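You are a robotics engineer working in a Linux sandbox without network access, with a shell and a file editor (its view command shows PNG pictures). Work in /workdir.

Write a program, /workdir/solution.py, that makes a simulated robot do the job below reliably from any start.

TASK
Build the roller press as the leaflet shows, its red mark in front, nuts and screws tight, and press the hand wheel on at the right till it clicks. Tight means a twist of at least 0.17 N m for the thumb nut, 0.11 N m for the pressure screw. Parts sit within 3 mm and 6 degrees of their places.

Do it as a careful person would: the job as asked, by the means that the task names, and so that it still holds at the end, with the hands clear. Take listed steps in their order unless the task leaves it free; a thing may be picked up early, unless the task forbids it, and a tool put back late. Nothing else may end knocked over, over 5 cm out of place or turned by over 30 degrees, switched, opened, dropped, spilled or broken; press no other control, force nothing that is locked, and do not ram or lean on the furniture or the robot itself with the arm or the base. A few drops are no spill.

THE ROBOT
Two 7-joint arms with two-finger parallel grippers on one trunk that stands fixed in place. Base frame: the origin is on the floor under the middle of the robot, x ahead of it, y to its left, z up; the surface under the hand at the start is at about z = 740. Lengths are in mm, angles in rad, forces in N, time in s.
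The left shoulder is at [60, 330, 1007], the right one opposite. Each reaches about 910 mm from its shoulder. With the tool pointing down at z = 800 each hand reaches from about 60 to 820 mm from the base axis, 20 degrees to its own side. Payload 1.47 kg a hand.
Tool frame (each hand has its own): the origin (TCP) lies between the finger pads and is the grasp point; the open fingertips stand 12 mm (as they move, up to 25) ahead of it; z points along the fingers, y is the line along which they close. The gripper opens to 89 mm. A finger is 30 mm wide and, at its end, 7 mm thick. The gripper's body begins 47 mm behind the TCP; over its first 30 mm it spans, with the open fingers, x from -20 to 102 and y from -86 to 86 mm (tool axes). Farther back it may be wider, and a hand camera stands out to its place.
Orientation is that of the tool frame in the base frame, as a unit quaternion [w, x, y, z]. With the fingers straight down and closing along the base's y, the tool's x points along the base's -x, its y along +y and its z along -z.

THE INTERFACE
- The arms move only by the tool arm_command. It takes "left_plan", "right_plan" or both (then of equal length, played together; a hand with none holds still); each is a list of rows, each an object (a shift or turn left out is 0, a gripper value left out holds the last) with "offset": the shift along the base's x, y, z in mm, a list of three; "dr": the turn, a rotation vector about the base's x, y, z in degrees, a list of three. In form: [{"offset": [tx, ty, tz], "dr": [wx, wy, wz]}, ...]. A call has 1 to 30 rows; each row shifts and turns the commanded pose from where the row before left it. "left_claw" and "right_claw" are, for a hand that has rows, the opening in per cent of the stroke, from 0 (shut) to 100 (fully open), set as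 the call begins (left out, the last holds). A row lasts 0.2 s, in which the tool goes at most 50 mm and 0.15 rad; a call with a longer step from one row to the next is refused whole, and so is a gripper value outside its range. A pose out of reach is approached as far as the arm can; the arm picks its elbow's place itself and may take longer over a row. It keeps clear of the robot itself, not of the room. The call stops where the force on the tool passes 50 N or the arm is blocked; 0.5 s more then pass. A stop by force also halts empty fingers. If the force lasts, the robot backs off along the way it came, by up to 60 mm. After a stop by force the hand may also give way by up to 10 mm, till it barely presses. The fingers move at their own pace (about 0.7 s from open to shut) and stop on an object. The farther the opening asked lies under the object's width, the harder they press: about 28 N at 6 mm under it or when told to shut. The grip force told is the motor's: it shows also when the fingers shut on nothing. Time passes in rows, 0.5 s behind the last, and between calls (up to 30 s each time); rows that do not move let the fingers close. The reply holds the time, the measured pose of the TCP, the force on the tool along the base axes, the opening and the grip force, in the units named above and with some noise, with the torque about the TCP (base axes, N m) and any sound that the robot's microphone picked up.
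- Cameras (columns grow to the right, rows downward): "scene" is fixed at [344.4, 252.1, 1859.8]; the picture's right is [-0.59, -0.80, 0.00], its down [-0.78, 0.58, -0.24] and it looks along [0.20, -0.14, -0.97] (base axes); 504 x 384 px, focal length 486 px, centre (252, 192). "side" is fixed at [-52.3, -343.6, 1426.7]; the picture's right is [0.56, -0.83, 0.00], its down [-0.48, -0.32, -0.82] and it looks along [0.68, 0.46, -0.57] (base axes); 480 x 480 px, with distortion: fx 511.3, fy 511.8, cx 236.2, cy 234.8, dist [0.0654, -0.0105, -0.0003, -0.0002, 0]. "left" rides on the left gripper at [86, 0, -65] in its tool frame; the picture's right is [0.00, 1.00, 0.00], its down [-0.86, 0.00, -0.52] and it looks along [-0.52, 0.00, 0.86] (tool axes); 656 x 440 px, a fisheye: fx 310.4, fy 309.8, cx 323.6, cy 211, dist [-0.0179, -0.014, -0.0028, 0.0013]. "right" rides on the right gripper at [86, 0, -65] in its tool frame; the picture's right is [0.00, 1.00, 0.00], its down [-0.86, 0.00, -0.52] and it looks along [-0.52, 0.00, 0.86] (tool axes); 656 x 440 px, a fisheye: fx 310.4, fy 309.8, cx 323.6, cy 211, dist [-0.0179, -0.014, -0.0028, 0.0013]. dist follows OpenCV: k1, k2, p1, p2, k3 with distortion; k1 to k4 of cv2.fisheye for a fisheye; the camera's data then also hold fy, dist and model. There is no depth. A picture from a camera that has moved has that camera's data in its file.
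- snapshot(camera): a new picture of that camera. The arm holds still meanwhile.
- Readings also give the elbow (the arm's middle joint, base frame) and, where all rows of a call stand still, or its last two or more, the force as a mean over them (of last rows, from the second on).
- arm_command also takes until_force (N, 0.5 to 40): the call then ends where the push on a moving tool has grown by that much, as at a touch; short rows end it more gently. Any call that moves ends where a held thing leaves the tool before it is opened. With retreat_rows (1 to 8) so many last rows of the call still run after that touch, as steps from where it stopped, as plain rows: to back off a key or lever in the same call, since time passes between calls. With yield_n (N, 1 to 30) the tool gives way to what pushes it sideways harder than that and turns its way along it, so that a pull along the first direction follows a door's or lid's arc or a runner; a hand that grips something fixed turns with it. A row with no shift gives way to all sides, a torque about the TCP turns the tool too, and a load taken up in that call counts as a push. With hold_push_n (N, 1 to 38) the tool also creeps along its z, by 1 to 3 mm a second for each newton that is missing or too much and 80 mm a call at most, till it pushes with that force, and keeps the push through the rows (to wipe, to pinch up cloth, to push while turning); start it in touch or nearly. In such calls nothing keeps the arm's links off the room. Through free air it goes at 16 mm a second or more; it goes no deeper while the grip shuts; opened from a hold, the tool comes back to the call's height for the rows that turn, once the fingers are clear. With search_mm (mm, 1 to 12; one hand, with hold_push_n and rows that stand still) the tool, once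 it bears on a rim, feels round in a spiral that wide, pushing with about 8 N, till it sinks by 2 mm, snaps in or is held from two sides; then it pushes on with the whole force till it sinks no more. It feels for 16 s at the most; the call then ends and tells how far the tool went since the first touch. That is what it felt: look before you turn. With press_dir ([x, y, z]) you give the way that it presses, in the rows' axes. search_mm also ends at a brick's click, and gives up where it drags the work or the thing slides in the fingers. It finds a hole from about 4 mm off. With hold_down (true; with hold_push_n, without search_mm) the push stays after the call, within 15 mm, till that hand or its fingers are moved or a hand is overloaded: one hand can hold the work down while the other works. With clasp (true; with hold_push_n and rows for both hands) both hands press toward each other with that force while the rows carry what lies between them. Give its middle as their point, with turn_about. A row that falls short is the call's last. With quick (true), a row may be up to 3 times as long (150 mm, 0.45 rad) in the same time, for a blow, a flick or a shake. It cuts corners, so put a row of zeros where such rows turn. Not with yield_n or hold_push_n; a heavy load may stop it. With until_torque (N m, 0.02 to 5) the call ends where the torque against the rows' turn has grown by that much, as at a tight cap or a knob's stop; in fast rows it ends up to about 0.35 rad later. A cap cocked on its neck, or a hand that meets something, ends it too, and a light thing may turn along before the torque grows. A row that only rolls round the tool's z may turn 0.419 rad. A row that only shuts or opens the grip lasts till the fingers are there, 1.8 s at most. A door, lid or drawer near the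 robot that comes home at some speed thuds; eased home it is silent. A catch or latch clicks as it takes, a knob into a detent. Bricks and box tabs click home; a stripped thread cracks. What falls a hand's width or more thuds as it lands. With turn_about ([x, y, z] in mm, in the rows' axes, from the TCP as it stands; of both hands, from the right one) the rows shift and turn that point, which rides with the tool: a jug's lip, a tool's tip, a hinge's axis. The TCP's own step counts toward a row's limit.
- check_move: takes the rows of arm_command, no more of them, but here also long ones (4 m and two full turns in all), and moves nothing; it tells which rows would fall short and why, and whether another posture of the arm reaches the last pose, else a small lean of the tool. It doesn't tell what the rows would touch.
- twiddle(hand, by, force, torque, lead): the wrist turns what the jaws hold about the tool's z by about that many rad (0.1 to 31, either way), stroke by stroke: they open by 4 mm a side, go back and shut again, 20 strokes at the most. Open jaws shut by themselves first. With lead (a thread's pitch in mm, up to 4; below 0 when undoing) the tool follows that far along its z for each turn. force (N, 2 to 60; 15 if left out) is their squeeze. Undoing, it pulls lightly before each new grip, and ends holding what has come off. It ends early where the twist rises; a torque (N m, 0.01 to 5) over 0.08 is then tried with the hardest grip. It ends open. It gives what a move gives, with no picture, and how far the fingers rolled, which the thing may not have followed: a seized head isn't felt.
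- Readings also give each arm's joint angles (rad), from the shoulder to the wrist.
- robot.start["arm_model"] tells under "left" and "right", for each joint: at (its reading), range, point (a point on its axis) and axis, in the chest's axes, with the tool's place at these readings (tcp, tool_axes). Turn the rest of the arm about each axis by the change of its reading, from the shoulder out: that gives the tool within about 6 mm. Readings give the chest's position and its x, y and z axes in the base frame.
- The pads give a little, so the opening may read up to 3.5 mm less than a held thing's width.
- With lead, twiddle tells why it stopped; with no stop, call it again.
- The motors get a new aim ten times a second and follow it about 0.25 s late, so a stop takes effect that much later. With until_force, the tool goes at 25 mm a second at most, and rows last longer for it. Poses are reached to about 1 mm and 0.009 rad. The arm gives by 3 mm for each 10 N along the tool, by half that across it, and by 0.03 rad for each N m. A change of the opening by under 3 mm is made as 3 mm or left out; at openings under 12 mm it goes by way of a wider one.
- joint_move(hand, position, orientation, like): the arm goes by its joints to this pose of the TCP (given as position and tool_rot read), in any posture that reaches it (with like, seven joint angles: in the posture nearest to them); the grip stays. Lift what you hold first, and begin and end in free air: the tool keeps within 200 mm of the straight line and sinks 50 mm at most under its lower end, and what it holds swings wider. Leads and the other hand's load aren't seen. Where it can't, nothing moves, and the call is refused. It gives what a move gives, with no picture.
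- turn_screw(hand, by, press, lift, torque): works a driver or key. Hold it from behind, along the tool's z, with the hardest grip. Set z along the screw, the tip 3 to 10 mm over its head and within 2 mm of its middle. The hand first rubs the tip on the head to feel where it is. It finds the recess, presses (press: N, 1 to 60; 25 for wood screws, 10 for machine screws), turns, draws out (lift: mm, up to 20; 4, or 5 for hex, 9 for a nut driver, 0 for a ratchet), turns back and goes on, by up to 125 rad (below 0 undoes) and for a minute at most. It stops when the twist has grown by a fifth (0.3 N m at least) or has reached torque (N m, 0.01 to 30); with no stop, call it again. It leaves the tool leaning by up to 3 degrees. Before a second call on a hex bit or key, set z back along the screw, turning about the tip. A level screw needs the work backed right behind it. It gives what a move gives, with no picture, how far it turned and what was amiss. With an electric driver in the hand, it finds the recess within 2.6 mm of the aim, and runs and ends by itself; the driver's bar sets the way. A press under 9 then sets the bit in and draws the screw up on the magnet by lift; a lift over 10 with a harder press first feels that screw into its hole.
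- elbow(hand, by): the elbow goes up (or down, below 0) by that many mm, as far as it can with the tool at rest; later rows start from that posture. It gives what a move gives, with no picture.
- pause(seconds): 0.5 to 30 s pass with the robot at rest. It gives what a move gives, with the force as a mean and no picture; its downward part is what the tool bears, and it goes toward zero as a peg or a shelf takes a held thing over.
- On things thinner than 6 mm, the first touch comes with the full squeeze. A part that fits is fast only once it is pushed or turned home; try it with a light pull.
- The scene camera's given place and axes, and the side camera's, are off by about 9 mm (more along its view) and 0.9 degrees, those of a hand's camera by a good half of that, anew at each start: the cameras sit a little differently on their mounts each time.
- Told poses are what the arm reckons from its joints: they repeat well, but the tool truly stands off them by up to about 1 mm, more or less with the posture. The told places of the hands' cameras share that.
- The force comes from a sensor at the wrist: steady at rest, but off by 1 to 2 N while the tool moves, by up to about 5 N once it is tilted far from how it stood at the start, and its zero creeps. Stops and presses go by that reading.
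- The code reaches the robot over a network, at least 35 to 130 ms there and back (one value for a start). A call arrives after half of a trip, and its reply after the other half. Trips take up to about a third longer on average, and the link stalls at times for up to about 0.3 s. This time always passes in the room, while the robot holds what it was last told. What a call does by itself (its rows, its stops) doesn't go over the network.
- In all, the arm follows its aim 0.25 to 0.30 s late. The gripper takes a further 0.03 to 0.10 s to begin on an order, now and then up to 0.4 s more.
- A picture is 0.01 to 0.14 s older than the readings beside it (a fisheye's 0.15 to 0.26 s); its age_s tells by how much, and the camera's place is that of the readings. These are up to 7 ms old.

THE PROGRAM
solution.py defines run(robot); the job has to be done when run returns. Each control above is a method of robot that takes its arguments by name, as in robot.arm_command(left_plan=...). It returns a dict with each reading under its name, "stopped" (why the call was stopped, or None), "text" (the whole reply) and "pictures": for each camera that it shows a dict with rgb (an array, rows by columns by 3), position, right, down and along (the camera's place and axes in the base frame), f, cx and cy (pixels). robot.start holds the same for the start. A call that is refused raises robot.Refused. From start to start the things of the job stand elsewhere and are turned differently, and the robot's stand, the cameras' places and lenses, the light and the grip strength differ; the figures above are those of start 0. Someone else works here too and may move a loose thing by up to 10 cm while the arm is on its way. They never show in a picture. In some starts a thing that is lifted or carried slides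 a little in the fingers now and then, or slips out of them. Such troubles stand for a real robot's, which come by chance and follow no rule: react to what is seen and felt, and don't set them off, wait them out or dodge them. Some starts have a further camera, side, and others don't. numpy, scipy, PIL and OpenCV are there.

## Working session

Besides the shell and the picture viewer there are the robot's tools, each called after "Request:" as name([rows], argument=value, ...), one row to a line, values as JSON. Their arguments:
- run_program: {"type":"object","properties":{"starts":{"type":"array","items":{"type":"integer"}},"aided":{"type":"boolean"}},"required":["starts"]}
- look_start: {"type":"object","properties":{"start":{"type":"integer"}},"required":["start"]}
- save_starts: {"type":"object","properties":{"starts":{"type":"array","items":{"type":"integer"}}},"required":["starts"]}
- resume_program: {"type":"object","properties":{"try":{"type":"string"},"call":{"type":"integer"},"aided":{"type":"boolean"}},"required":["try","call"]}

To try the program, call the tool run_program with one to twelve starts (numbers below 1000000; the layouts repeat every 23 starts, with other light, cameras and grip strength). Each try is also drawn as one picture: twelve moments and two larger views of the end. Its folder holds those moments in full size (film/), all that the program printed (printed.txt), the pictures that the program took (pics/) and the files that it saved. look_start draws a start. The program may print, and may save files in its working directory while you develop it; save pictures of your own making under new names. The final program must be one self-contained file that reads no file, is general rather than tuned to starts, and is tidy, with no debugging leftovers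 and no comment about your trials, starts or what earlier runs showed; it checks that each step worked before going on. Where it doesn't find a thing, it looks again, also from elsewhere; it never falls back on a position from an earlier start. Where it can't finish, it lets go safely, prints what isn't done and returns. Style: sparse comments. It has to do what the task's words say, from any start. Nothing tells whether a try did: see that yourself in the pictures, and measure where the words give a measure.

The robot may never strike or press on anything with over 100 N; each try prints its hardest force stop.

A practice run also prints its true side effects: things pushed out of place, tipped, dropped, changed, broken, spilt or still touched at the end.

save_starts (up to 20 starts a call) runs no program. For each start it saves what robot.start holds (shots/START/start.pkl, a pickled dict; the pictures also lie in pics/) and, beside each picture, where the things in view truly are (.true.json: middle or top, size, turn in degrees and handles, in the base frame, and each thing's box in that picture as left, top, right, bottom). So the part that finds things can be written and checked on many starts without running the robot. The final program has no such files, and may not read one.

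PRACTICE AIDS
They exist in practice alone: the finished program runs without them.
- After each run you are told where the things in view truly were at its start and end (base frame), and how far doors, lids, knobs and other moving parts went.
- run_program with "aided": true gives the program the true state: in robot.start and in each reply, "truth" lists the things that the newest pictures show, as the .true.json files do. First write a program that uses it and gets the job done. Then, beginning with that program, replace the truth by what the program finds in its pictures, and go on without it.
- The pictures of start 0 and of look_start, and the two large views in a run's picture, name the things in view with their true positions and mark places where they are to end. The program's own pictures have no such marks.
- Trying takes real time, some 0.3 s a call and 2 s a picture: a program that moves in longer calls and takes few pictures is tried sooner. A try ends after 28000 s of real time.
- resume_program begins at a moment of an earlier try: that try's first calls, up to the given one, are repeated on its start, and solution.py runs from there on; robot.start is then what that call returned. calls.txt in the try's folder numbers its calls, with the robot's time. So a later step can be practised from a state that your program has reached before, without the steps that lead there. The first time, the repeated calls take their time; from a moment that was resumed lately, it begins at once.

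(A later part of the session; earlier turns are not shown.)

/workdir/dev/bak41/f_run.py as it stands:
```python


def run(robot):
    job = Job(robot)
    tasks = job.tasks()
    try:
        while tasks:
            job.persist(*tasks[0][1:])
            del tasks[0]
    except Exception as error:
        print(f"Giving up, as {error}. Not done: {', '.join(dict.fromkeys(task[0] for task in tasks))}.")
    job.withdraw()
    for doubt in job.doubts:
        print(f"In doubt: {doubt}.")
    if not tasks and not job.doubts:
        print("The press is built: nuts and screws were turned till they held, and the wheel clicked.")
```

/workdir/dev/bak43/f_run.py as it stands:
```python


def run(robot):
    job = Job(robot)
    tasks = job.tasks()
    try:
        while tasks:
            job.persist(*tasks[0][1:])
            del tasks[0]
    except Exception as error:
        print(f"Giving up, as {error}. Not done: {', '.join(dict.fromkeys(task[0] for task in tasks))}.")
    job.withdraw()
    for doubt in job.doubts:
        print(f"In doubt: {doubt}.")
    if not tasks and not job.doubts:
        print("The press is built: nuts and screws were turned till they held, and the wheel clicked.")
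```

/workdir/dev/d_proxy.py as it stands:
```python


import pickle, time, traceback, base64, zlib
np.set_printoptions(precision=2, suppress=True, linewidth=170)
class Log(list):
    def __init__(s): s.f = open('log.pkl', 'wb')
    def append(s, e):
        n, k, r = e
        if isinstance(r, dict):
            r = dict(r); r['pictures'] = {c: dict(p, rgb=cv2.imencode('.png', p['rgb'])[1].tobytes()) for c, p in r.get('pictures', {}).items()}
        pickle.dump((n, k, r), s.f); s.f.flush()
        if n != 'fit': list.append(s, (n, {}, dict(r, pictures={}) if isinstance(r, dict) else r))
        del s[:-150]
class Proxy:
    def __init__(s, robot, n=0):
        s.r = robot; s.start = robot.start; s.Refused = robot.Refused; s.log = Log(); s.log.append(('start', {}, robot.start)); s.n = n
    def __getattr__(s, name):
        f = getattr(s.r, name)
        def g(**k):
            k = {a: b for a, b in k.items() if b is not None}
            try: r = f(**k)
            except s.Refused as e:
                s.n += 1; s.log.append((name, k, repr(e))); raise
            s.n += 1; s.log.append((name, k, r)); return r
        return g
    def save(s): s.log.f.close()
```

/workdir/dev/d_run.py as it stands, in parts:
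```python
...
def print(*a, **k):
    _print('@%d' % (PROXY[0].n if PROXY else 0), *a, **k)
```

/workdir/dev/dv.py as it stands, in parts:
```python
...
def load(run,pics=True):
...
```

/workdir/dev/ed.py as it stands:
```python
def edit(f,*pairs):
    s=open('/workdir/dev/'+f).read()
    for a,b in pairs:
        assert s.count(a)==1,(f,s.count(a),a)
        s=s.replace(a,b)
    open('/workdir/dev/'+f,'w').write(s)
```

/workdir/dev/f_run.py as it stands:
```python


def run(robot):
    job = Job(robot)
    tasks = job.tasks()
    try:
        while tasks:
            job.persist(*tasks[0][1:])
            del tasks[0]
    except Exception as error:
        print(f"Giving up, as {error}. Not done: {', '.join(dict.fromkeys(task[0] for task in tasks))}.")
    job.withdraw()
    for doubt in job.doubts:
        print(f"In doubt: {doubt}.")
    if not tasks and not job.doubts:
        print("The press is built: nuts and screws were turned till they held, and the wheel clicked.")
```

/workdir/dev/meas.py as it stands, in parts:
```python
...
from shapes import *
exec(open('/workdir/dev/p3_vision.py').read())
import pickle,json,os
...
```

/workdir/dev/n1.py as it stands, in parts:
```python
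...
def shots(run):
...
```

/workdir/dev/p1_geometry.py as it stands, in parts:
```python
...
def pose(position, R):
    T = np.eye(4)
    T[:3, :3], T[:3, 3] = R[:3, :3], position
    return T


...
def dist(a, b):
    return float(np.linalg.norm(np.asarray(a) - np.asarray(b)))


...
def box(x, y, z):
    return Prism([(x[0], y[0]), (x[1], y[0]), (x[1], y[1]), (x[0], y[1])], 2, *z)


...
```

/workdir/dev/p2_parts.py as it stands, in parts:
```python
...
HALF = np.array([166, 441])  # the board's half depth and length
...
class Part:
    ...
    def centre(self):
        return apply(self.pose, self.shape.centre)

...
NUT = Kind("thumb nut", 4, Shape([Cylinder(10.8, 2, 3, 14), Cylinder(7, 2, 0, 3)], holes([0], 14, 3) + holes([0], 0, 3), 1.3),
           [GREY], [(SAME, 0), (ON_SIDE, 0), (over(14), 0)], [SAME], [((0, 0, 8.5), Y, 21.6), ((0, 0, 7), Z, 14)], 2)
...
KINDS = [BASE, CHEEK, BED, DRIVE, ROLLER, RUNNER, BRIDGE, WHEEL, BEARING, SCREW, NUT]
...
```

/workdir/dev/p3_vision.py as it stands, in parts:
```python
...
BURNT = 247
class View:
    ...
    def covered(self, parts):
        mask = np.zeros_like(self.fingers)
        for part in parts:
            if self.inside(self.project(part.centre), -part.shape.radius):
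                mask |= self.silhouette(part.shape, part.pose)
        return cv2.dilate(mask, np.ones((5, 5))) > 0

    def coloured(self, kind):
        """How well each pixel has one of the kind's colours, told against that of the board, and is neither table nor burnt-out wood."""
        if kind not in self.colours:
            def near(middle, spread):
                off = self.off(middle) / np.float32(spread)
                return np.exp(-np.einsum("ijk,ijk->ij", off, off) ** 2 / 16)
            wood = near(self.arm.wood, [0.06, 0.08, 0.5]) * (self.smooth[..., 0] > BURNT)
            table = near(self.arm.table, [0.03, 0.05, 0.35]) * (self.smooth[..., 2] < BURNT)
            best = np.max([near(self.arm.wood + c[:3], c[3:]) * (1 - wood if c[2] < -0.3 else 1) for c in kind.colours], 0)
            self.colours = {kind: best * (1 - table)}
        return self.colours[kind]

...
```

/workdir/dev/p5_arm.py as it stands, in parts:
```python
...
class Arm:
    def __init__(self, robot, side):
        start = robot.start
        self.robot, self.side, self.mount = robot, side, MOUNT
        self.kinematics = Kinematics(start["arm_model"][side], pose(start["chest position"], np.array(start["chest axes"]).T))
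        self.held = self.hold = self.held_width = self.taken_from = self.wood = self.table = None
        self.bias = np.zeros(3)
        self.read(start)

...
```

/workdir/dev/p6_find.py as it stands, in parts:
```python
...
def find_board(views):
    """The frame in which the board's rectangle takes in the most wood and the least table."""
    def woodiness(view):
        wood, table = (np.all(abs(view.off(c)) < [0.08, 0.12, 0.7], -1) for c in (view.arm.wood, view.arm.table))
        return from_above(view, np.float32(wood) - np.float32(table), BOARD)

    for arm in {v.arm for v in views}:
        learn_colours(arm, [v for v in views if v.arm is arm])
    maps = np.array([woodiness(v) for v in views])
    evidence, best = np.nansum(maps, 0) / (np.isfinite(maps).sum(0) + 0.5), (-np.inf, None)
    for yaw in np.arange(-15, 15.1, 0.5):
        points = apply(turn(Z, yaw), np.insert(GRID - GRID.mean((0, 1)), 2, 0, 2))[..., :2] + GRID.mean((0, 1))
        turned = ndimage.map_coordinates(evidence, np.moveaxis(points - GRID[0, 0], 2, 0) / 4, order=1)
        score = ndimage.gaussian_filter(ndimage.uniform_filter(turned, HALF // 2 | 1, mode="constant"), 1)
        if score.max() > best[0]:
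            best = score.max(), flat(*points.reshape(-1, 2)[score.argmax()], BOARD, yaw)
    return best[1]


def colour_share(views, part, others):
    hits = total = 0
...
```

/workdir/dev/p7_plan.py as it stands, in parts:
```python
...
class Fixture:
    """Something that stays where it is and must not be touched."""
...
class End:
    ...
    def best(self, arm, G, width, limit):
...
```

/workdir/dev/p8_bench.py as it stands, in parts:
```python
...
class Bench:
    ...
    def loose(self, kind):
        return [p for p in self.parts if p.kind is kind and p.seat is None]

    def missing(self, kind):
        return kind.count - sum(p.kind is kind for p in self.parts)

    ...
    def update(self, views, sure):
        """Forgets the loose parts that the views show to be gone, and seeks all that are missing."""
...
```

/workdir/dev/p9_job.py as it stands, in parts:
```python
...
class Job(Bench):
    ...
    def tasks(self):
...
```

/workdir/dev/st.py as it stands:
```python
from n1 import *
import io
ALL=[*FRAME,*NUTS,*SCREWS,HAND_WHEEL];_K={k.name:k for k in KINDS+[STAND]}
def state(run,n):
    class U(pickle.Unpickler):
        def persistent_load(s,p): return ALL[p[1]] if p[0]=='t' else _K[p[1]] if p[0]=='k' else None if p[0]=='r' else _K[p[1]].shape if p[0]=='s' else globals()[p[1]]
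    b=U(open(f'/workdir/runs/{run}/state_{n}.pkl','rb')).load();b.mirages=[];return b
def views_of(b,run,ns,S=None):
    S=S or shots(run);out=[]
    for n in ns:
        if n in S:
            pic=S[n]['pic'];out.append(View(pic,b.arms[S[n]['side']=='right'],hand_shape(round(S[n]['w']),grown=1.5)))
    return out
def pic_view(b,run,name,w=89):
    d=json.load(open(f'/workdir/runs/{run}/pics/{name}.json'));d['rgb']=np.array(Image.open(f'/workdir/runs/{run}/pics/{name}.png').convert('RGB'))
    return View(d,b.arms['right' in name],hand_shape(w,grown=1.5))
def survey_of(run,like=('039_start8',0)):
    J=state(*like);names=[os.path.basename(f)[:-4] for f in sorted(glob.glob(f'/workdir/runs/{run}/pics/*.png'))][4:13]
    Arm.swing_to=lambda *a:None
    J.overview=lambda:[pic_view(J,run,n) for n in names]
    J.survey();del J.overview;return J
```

```bash
cd /workdir/dev && cat sb.py; cat s7.py; cat build.py; cat q3.py | head -40; cat q9.py
```

```text
# survey benchmark with synthetic gains: sb.py GAIN runs...
from st import *
import warnings;warnings.simplefilter('ignore')
def names_of(run): return [os.path.basename(f)[:-4] for f in sorted(glob.glob(f'/workdir/runs/{run}/pics/*.png'),key=lambda f:int(os.path.basename(f).split('_')[0]))][4:13]
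def gained(J,run,n,g,cast=(1,1,1)):
    d=json.load(open(f'/workdir/runs/{run}/pics/{n}.json'));rgb=np.array(Image.open(f'/workdir/runs/{run}/pics/{n}.png').convert('RGB'))
    d['rgb']=np.clip(rgb*g*np.array(cast)+np.random.default_rng(1).normal(0,1.5*(g!=1),rgb.shape),0,255).astype('u1')
    return View(d,J.arms['right' in n],hand_shape(89,grown=1.5))
def surv(run,g,cast=(1,1,1)):
    J=state('039_start8',0);Arm.swing_to=lambda *a:None
    for a in J.arms: a.mount=MOUNT
    J.overview=lambda:[gained(J,run,n,g,cast) for n in names_of(run)]
    J.survey();del J.overview;return J
def true_things(s):
    seen={}
    for f in glob.glob(f'/workdir/shots/{s%23}/pics/*.true.json'):
        d=json.load(open(f))
        for t in (d if isinstance(d,list) else d['things']): seen[t['name'],tuple(np.round(t['centre']))]=1
    return list(seen)
if __name__=='__main__':
  for g in map(float,sys.argv[1].split(',')):
   for s in map(int,sys.argv[2:]):
    run=os.path.basename(glob.glob(f'/workdir/runs/04[13]_start{s}')[0]);t=time.time()
    try: J=surv(run,g)
    except Exception as e: print(run,g,'EXC',repr(e));continue
    bad=[]
    for nm,m in true_things(s):
        k=NAMES.get(nm)
        if k:
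            d=min([dist(p.centre[:2],m[:2]) for p in J.parts if p.kind is k],default=999)
            if d>4: bad.append((nm,round(d)))
    print(s,g,'board',J.board[:2,3].round(),round(yaw_of(J.board),1),J.arms[0].wood,'missing',[k.name for k in KINDS for _ in range(J.missing(k))],'off',bad,'weak',[(p.kind.name,round(p.quality,2)) for p in J.parts if p.quality<.5],'boxes',len(J.fixed)-3,round(time.time()-t),'s',flush=True)
STOP = 24
_take = Job.take
def take(self, plan):
    print('take', plan.arm.side, plan.part.kind.name, plan.part.centre.round(), round(plan.cost, 1), plan.part.pose[:3, 2].round(1), '->', (plan.leave @ inv(plan.take))[:3, 2].round(1), 'drop', plan.drop)
    return _take(self, plan)
Job.take = take
def script(b, R):
    for a in b.arms: a.robot = R; a.held = None; a.bias = np.zeros(3); a.read(R.start)
    b.busy = None; b.doubts = []
    b.update(b.look_around(b.hint), 0.5)
    tasks = b.tasks()
    for i in range(b.done, b.done + b.more):
        b.done = i; mark(b, '%d %s' % (i, tasks[i][0])); b.persist(*tasks[i][1:])
    b.done = i + 1; mark(b, 'end'); b.park(); print(b.doubts)
import sys,glob,zlib,base64
# build.py script.py [run call]
s=''.join(open(f).read() for f in sorted(glob.glob('/workdir/dev/p[1-9]_*.py')))+open('/workdir/dev/d_proxy.py').read()+open('/workdir/dev/d_run.py').read()+open(sys.argv[1]).read()
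st,call='',0
if len(sys.argv)>2:
    call=int(sys.argv[3]);f=f'/workdir/runs/{sys.argv[2]}/state_{call}.pkl';st=base64.b64encode(zlib.compress(open(f,'rb').read())).decode()
open('/workdir/solution.py','w').write(s+f'\nSTATE={st!r}\nCALL={call}\n');compile(s,'s','exec')
from st import *
class Done(Exception): pass
def probe(b,i=None):
    t=time.time()
    def take(plan):
        T=plan.part.pose@plan.take;there=plan.leave@inv(plan.take)
        print('  plan',round(plan.cost,1),plan.arm.side,plan.width,'at',T[:3,3].round(),'z',T[:3,2],'-> ',apply(there,plan.part.shape.centre).round(),there[2,:3],'z',plan.leave[:3,2],'relay' if sys._getframe(1).f_code.co_name=='relay' else 'direct',round(time.time()-t),'s')
        if sys._getframe(1).f_code.co_name!='relay': raise Done
        plan.part.pose=there
    b.take=take;b.put_down=lambda *a:None;b.look_around=lambda *a:[];b.update=lambda *a:None
    try: b.fit_in(b.tasks()[b.done][2])
    except Done: return True
    except Trouble as e: print('  ',e,round(time.time()-t),'s')
if __name__=='__main__':
  for a in sys.argv[1:]:
    run,n=a.split(':');b=state(run,int(n));print(a,b.tasks()[b.done][0]);probe(b)
from q3 import *
import contextlib as cl
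# Monte Carlo of drops along the carrying way, sliding till they touch
runs=['039_start8','039_start12','039_start17','039_start19','039_start5','039_start9'];idx={}
for run in runs:
    for f in glob.glob(f'../runs/{run}/state_*.pkl'):
        n=int(f.split('_')[-1][:-4]);b=state(run,n);T=b.tasks()
        if hasattr(b,'done') and b.done<len(T) and T[b.done][0].startswith('fit a') and b.loose(T[b.done][2].kind) and (run,b.done) not in idx or hasattr(b,'done') and idx.get((run,b.done),0)>n: idx[run,b.done]=n
keys=sorted(idx)
def case(seed):
    rng=np.random.default_rng(seed);run,i=keys[rng.integers(len(keys))];b=state(run,idx[run,i]);kind=b.tasks()[i][2].kind
    P=b.loose(kind);p=P[rng.integers(len(P))];home=p.centre[:2]
    if kind in (CHEEK,BEARING,NUT): b.vacated.append(home)
    obst=b.others(p)+[f for f in b.fixed[3:]]
    def free(T): 
        q=Part(kind,T);return clearance(kind.shape,moved(T,Z),obst)>0.3 and not any(overlap(q,o) for o in b.others(p))
    for _ in range(999):
        ri=rng.integers(kind in IN_A_STAND,len(kind.rests));spot=home+rng.uniform(0,.7)*(b.base.centre[:2]-home)+rng.normal(0,22,2)
        yaw=rng.uniform(0,360)
        if kind.shape.radius>40 and rng.random()<.7: yaw=yaw_of(p.pose)+rng.normal(0,12) if ri==0 or kind is CHEEK else yaw
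        T=lying(kind,kind.rests[ri],spot,yaw)
        if free(T): break
    else: return
    rolls=kind.round_axis is not None and abs(T[2,kind.round_axis])<.5
    d=unit(np.cross(T[:3,kind.round_axis],Z))*rng.choice([-1,1]) if rolls else apply(turn(Z,rng.uniform(0,360)),X)
    for _ in range(int(rng.uniform(0,160 if rolls else 30))):
        if not free(moved(T,d)) or not np.all(abs(apply(inv(b.board),apply(T,kind.shape.centre))[:2])<HALF-15): break
        T=moved(T,d)
    p.pose=T
    loose=b.loose;b.loose=lambda k:[q for q in loose(k) if k is not kind or q is p]
    return run,i,b,p,ri
if __name__=='__main__':
  for seed in range(int(sys.argv[1]),int(sys.argv[2])):
    c=case(seed)
    if not c: continue
    run,i,b,p,ri=c;loc=p.centre.round();near=min(b.others(p),key=lambda o:clearance(p.shape,p.pose,[o]));g=clearance(p.shape,p.pose,[near]);f=io.StringIO()
    with cl.redirect_stdout(f): r=probe(b)
    L=f.getvalue().strip().split('\n')
    print(seed,'OK  ' if r else 'FAIL',run[4:],i,p.kind.name,'rest',ri,loc,'%.0f from'%g,near.kind.name,[l.split()[1]+'/'+l.split()[3] for l in L if 'plan' in l],L[-1][-6:],flush=True)
```

```bash
cd /workdir/dev && mkdir -p bak44 && cp p[1-9]_*.py f_run.py bak44/ && cat > e1.py <<'E'
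from ed import edit
edit('p3_vision.py',("""(self.smooth[..., 2] < BURNT)
""","""(self.smooth[..., 2] < BURNT) * ~self.covered(self.arm.board)
"""))
edit('p5_arm.py',("        self.bias = np.zeros(3)\n","        self.bias, self.board = np.zeros(3), []\n"))
edit('p6_find.py',('''    """The frame in which the board's rectangle takes in the most wood and the least table."""''','''    """The frame in which the board's rectangle takes in the most wood and the least table. The cameras take note of it."""'''),
("""    for arm in {v.arm for v in views}:
        learn_colours""","""    arms = {v.arm for v in views}
    for arm in arms:
        learn_colours"""),
("""BOARD, yaw)
    return best[1]
""","""BOARD, yaw)
    for arm in arms:
        arm.board = [Fixture(box(*np.outer(HALF - 12, (-1, 1)), (-1, 0)), best[1])]
    return best[1]
"""))
edit('st.py',(".load();b.mirages=[];return b",""".load();b.mirages=[]
    for a in b.arms: a.board=[Fixture(box(*np.outer(HALF-12,(-1,1)),(-1,0)),b.board)]
    return b"""))
E
python e1.py; OMP_NUM_THREADS=1 python r12.py | tail -10; cat d_run.py | head -50
```

```text
[870. -68.] 0.12171516287036924
[ 593.69 -208.06  756.79] [ 0.59 -0.81  0.  ] q 0.63 share (0.6290103782484924, 337) col 0.750519
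[ 594.9  -209.51  753.01] [ 0. -0. -1.] q 0.43 share (0.4290717501180548, 432) col 0.6159159
[ 595.19 -209.81  753.  ] [0. 0. 1.] q 0.46 share (0.4629359203625458, 280) col 0.6048693
[ 595.39 -210.37  756.79] [-0.59  0.81  0.  ] q 0.52 share (0.5208258143464755, 338) col 0.7118866
[ 594.93 -210.73  756.8 ] [-0.72 -0.69  0.  ] q 0.38 share (0.38047393966953785, 388) col 0.6477162
[ 592.16 -205.83  756.8 ] [ 0.83  0.56 -0.  ] q 0.34 share (0.34387984103883373, 370) col 0.6178922
right [ 0.15 -0.28  5.19] [-0.15  0.21 -0.42] [-0.14 -0.13 -0.05  0.13  0.26  0.28 -0.54 -0.14  0.15]
right [ 0.15 -0.28  5.19] [-0.15  0.21 -0.42] [-0.15 -0.14 -0.1   0.21  0.28  0.29 -0.18  0.04  0.23]
right [ 0.15 -0.28  5.19] [-0.15  0.21 -0.42] [-0.14 -0.14 -0.1   0.22  0.28  0.29 -0.57 -0.11  0.15]


import io, sys
_KINDS = {k.name: k for k in KINDS + [STAND]}
ALL = [*FRAME, *NUTS, *SCREWS, HAND_WHEEL]
class _P(pickle.Pickler):
    def persistent_id(s, o):
        if isinstance(o, Kind): return ('k', o.name)
        if isinstance(o, Proxy): return ('r', '')
        if isinstance(o, Step): return ('t', ALL.index(o))
        if isinstance(o, Shape):
            for k in _KINDS.values():
                if k.shape is o: return ('s', k.name)
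        if isinstance(o, type) and globals().get(o.__name__) is o and o.__module__ == Bench.__module__: return ('c', o.__name__)
def dump_state(b):
    for a in b.arms: a.kinematics_ = None
    f = io.BytesIO(); _P(f).dump(b); return f.getvalue()
def load_state(data, R):
    class U(pickle.Unpickler):
        def persistent_load(s, p): return ALL[p[1]] if p[0] == 't' else _KINDS[p[1]] if p[0] == 'k' else R if p[0] == 'r' else _KINDS[p[1]].shape if p[0] == 's' else globals()[p[1]]
    return U(io.BytesIO(data)).load()
_fit = fit
FITS = []
def fit(views, parts, spread, others=(), *a, **k):
    before = parts[0].pose; r = _fit(views, parts, spread, others, *a, **k)
    who = sys._getframe(1).f_code.co_name
    if who not in ('hunt', 'settle', 'find_stands', '<lambda>') and PROXY:
        p = parts[0]; axes = k.get('axes', SAME)[:3, :3]
        PROXY[0].log.append(('fit', dict(who=who, kind=p.kind.name, share=r[0], count=r[1], d=np.r_[(p.centre - apply(before, p.shape.centre)) @ axes, np.degrees(rotvec(p.pose, before)) @ axes],
            mount=views[0].arm.mount, tool=views[0].tool, parts=[(q.kind.name, q.pose) for q in {*parts, *others}], at=p.centre), None))
    return r
PROXY = []
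def mark(b, name):
    R = PROXY[0]; open('state_%d.pkl' % R.n, 'wb').write(dump_state(b)); R.log.append(('mark', dict(name=name, n=R.n), None))
def run(robot):
    R = Proxy(robot, CALL); PROXY[:] = [R]; t = time.time()
    try:
        b = load_state(zlib.decompress(base64.b64decode(STATE)), R) if STATE else Job(R)
        if not hasattr(b, 'mirages'): b.mirages = []; b.done += b.done > 9
        script(b, R)
    except Exception:
        print(traceback.format_exc()[-420:])
        try: mark(b, 'error')
        except Exception: pass
    finally:
        R.save(); print('real', round(time.time() - t), 'cpu', round(time.process_time()), 'MB', __import__('resource').getrusage(0).ru_maxrss // 1024)
_print = print
def print(*a, **k):
    _print('@%d' % (PROXY[0].n if PROXY else 0), *a, **k)
```

```bash
cd /workdir/dev && sed -i "s/if not hasattr(b, 'mirages'): b.mirages = \[\]; b.done += b.done > 9/if not hasattr(b, 'mirages'): b.mirages = []; b.done += b.done > 9\n        for a in b.arms: a.board = [Fixture(box(*np.outer(HALF - 12, (-1, 1)), (-1, 0)), b.board)] if STATE else []/" d_run.py
(OMP_NUM_THREADS=1 nohup python sb.py 1 $(seq 1013 1032) > o1.txt 2>&1 &)
cat > r13.py <<'E'
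from mk import *
run='044_start1025';S=shots(run);P=np.array([593,-208,757.])
ns=[n for n in sorted(S) if 563<n<890];print(ns)
for grp in ([558,560,562],ns[0:9],ns[13:22],ns[22:31],ns[31:40]):
    b=state(run,951);nut=[p for p in b.parts if p.kind is NUT and dist(p.centre[:2],(577,-47))<9][0];b.parts.remove(nut)
    V=views_of(b,run,grp,S);t=time.time();b.update(V,0.4)
    print(grp,[(p.centre.round(),p.pose[:3,2].round(1),round(p.quality,2)) for p in b.loose(NUT)],[k.name for k in KINDS if b.missing(k)],round(time.time()-t))
E
OMP_NUM_THREADS=1 python r13.py
```

```text
[567, 569, 571, 574, 577, 580, 582, 584, 587, 591, 595, 597, 599, 601, 603, 605, 608, 611, 616, 618, 620, 623, 626, 628, 632, 635, 638, 641, 643, 645, 648, 651, 653, 655, 658, 661, 666, 668, 670, 673, 678, 680, 682, 685, 687, 689, 692, 695, 698, 700, 702, 705, 708, 710, 714, 717, 720, 723, 725, 727, 730, 733, 735, 737, 740, 743, 748, 750, 752, 755, 760, 762, 764, 767, 769, 771, 774, 777, 780, 782, 784, 787, 790, 792, 796, 799, 802, 805, 807, 809, 812, 815, 817, 819, 822, 825, 830, 832, 834, 837, 842, 844, 846, 849, 851, 853, 856, 859, 862, 864, 866, 869, 872, 874, 878, 881, 884, 887, 889]
[558, 560, 562] [(array([ 594., -208.,  757.]), array([ 0.6, -0.8,  0. ]), 0.63)] [] 8
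[567, 569, 571, 574, 577, 580, 582, 584, 587] [(array([ 593., -209.,  757.]), array([ 0.6, -0.8, -0. ]), np.float32(0.6))] [] 19
[601, 603, 605, 608, 611, 616, 618, 620, 623] [(array([ 593., -208.,  757.]), array([ 0.6, -0.8, -0. ]), np.float32(0.6))] [] 16
[626, 628, 632, 635, 638, 641, 643, 645, 648] [(array([ 594., -208.,  757.]), array([ 0.6, -0.8,  0. ]), np.float32(0.59))] [] 19
[651, 653, 655, 658, 661, 666, 668, 670, 673] [(array([ 593., -209.,  757.]), array([ 0.6, -0.8, -0. ]), np.float32(0.57))] [] 16
```

```bash
cd /workdir/dev && python build.py s7.py 043_start1031 604 && python - <<'E'
from st import *
b=state('043_start1031',604);print(b.done,b.more,b.hint,[t[0] for t in b.tasks()[b.done:b.done+b.more]])
E
```

```text
22 2 (580, -94, 760) ['fit a thumb nut', 'screw a thumb nut down']
```

Request:
resume_program(try="043_start1031", call=604)

```text
start 1031: the program ran to its end; ended at 2146 s after 99 calls; force stops 0; side effects: none; picture: runs/045_start1031/film.png
truly, at the start (base frame, mm): press base middle [675.0, 177.0, 809.0], turned -91.0 degrees; bed roller middle [734.0, -28.0, 762.0], turned 179.0 degrees; drive roller middle [799.0, -43.0, 762.0], turned 179.0 degrees; side cheek middle [732.0, 312.0, 792.0], turned -91.0 degrees; thin runner middle [675.0, -28.0, 754.0], turned 179.0 degrees; brass bearing middle [524.0, 338.0, 758.0], turned 51.0 degrees; brass bearing middle [567.0, 455.0, 758.0], turned -91.0 degrees; red bridge middle [665.0, -162.0, 757.0], turned -91.0 degrees; side cheek middle [732.0, 374.0, 792.0], turned -91.0 degrees; thin runner middle [625.0, -27.0, 754.0], turned 179.0 degrees; brass bearing middle [613.0, 612.0, 758.0], turned 88.0 degrees; brass bearing middle [567.0, 523.0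, 758.0], turned -91.0 degrees; red bridge middle [664.0, -217.0, 757.0], turned -91.0 degrees; sliding bed middle [778.0, 537.0, 764.0], turned 134.0 degrees; thumb nut middle [558.0, 54.0, 753.0], turned -91.0 degrees; thumb nut middle [557.0, 1.0, 753.0], turned -91.0 degrees
truly, at the end (base frame, mm): press base middle [675.0, 177.0, 809.0], turned -91.0 degrees; bed roller middle [674.0, 177.0, 787.0], turned 180.0 degrees; drive roller middle [675.0, 163.0, 825.0], turned 179.0 degrees; side cheek middle [675.0, 240.0, 806.0], turned -91.0 degrees; thin runner middle [605.0, 177.0, 795.0], turned -1.0 degrees; brass bearing middle [674.0, 115.0, 782.0], turned 90.0 degrees; brass bearing middle [675.0, 240.0, 830.0], turned -91.0 degrees; red bridge middle [675.0, 241.0, 857.0], turned -91.0 degrees; side cheek middle [674.0, 114.0, 806.0], turned -91.0 degrees; thin runner middle [744.0, 176.0, 795.0], turned 180.0 degrees; brass bearing middle [675.0, 241.0, 782.0], turned -90.0 degrees; brass bearing middle [674.0, 115.0, 830.0], turned -91.0 degrees; red bridge middle [674.0, 115.0, 857.0], turned -91.0 degrees; sliding bed middle [675.0, 178.0, 814.0], turned 89.0 degrees; thumb nut middle [705.0, 240.0, 869.0], turned -115.0 degrees; thumb nut middle [647.0, 241.0, 869.0], turned 112.0 degrees
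@613 take left thumb nut [580. -94. 753.] 0.3 [ 0.  -0.1  1. ] -> [-0.  0.  1.] drop 0.0
@616 Looking again, as a thumb nut lies the other way round.
@628 take left thumb nut [580. -95. 753.] 9.3 [ 0. -0. -1.] -> [ 0.7 -0.7  0. ] drop 14
@653 take left thumb nut [546.  11. 753.] 0.3 [-0. -0.  1.] -> [-0.  0.  1.] drop 0.0
@660 Looking again, as the thumb nut slipped out of the fingers.
@669 take left thumb nut [599.  65. 753.] 0.3 [-0.  0.  1.] -> [-0.  0.  1.] drop 0.0
@703 []
@703 real 612 cpu 78 MB 163
```

```bash
cd /workdir/dev; cat o1.txt; pgrep -af "python" | head
```

```text
041_start1013 1.0 EXC TypeError("'NoneType' object is not subscriptable")
041_start1014 1.0 EXC TypeError("'NoneType' object is not subscriptable")
041_start1015 1.0 EXC TypeError("'NoneType' object is not subscriptable")
041_start1016 1.0 EXC TypeError("'NoneType' object is not subscriptable")
041_start1017 1.0 EXC TypeError("'NoneType' object is not subscriptable")
041_start1018 1.0 EXC TypeError("'NoneType' object is not subscriptable")
041_start1019 1.0 EXC TypeError("'NoneType' object is not subscriptable")
041_start1020 1.0 EXC TypeError("'NoneType' object is not subscriptable")
041_start1021 1.0 EXC TypeError("'NoneType' object is not subscriptable")
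041_start1022 1.0 EXC TypeError("'NoneType' object is not subscriptable")
043_start1023 1.0 EXC TypeError("'NoneType' object is not subscriptable")
043_start1024 1.0 EXC TypeError("'NoneType' object is not subscriptable")
043_start1025 1.0 EXC TypeError("'NoneType' object is not subscriptable")
043_start1026 1.0 EXC TypeError("'NoneType' object is not subscriptable")
043_start1027 1.0 EXC TypeError("'NoneType' object is not subscriptable")
043_start1028 1.0 EXC TypeError("'NoneType' object is not subscriptable")
043_start1029 1.0 EXC TypeError("'NoneType' object is not subscriptable")
043_start1030 1.0 EXC TypeError("'NoneType' object is not subscriptable")
043_start1031 1.0 EXC TypeError("'NoneType' object is not subscriptable")
043_start1032 1.0 EXC TypeError("'NoneType' object is not subscriptable")
```

```bash
cd /workdir/dev && sed -i 's/a.board=\[Fixture(box(\*np.outer(HALF-12,(-1,1)),(-1,0)),b.board)\]/a.board=[] if b.board is None else [Fixture(box(*np.outer(HALF-12,(-1,1)),(-1,0)),b.board)]/' st.py && python final.py && wc -l ../solution.py
export OMP_NUM_THREADS=1
(python sb.py 1 1029 1017 1024 1021 > o1.txt 2>&1 &) ; python sb.py 1 1027 1031 1018 1014 > o2.txt 2>&1; sleep 15; cat o1.txt o2.txt
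```

```text
unused ['_', 'run']
undefined []
2035 lines; longest 143
2035 ../solution.py
1029 1.0 board [622.  79.] 1.0 [ 0.19 -0.3   5.54] missing [] off [] weak [] boxes 6 73 s
1017 1.0 board [634.  40.] 0.0 [ 0.17 -0.33  5.24] missing [] off [] weak [] boxes 7 64 s
1024 1.0 board [606. 128.] 0.0 [ 0.2  -0.33  5.06] missing [] off [] weak [] boxes 7 65 s
1021 1.0 board [626.  83.] 1.0 [ 0.16 -0.31  5.09] missing [] off [] weak [] boxes 6 64 s
1027 1.0 board [623.  39.] 1.0 [ 0.18 -0.34  5.13] missing [] off [] weak [] boxes 7 70 s
1031 1.0 board [675. 176.] -1.0 [ 0.05 -0.26  5.2 ] missing [] off [] weak [] boxes 7 73 s
1018 1.0 board [606. 132.] 0.0 [ 0.18 -0.35  5.1 ] missing [] off [] weak [] boxes 7 62 s
1014 1.0 board [606. 136.] 0.0 [ 0.17 -0.33  5.12] missing [] off [] weak [] boxes 7 60 s
```

```bash
cd /workdir; tail -16 solution.py | head -5; grep -c STATE solution.py; cp solution.py dev/final_v3.py; mkdir -p dev/bak46; cp dev/p[1-9]_*.py dev/f_run.py dev/bak46/
```

```text
def run(robot):
    job = Job(robot)
    tasks = job.tasks()
0
```

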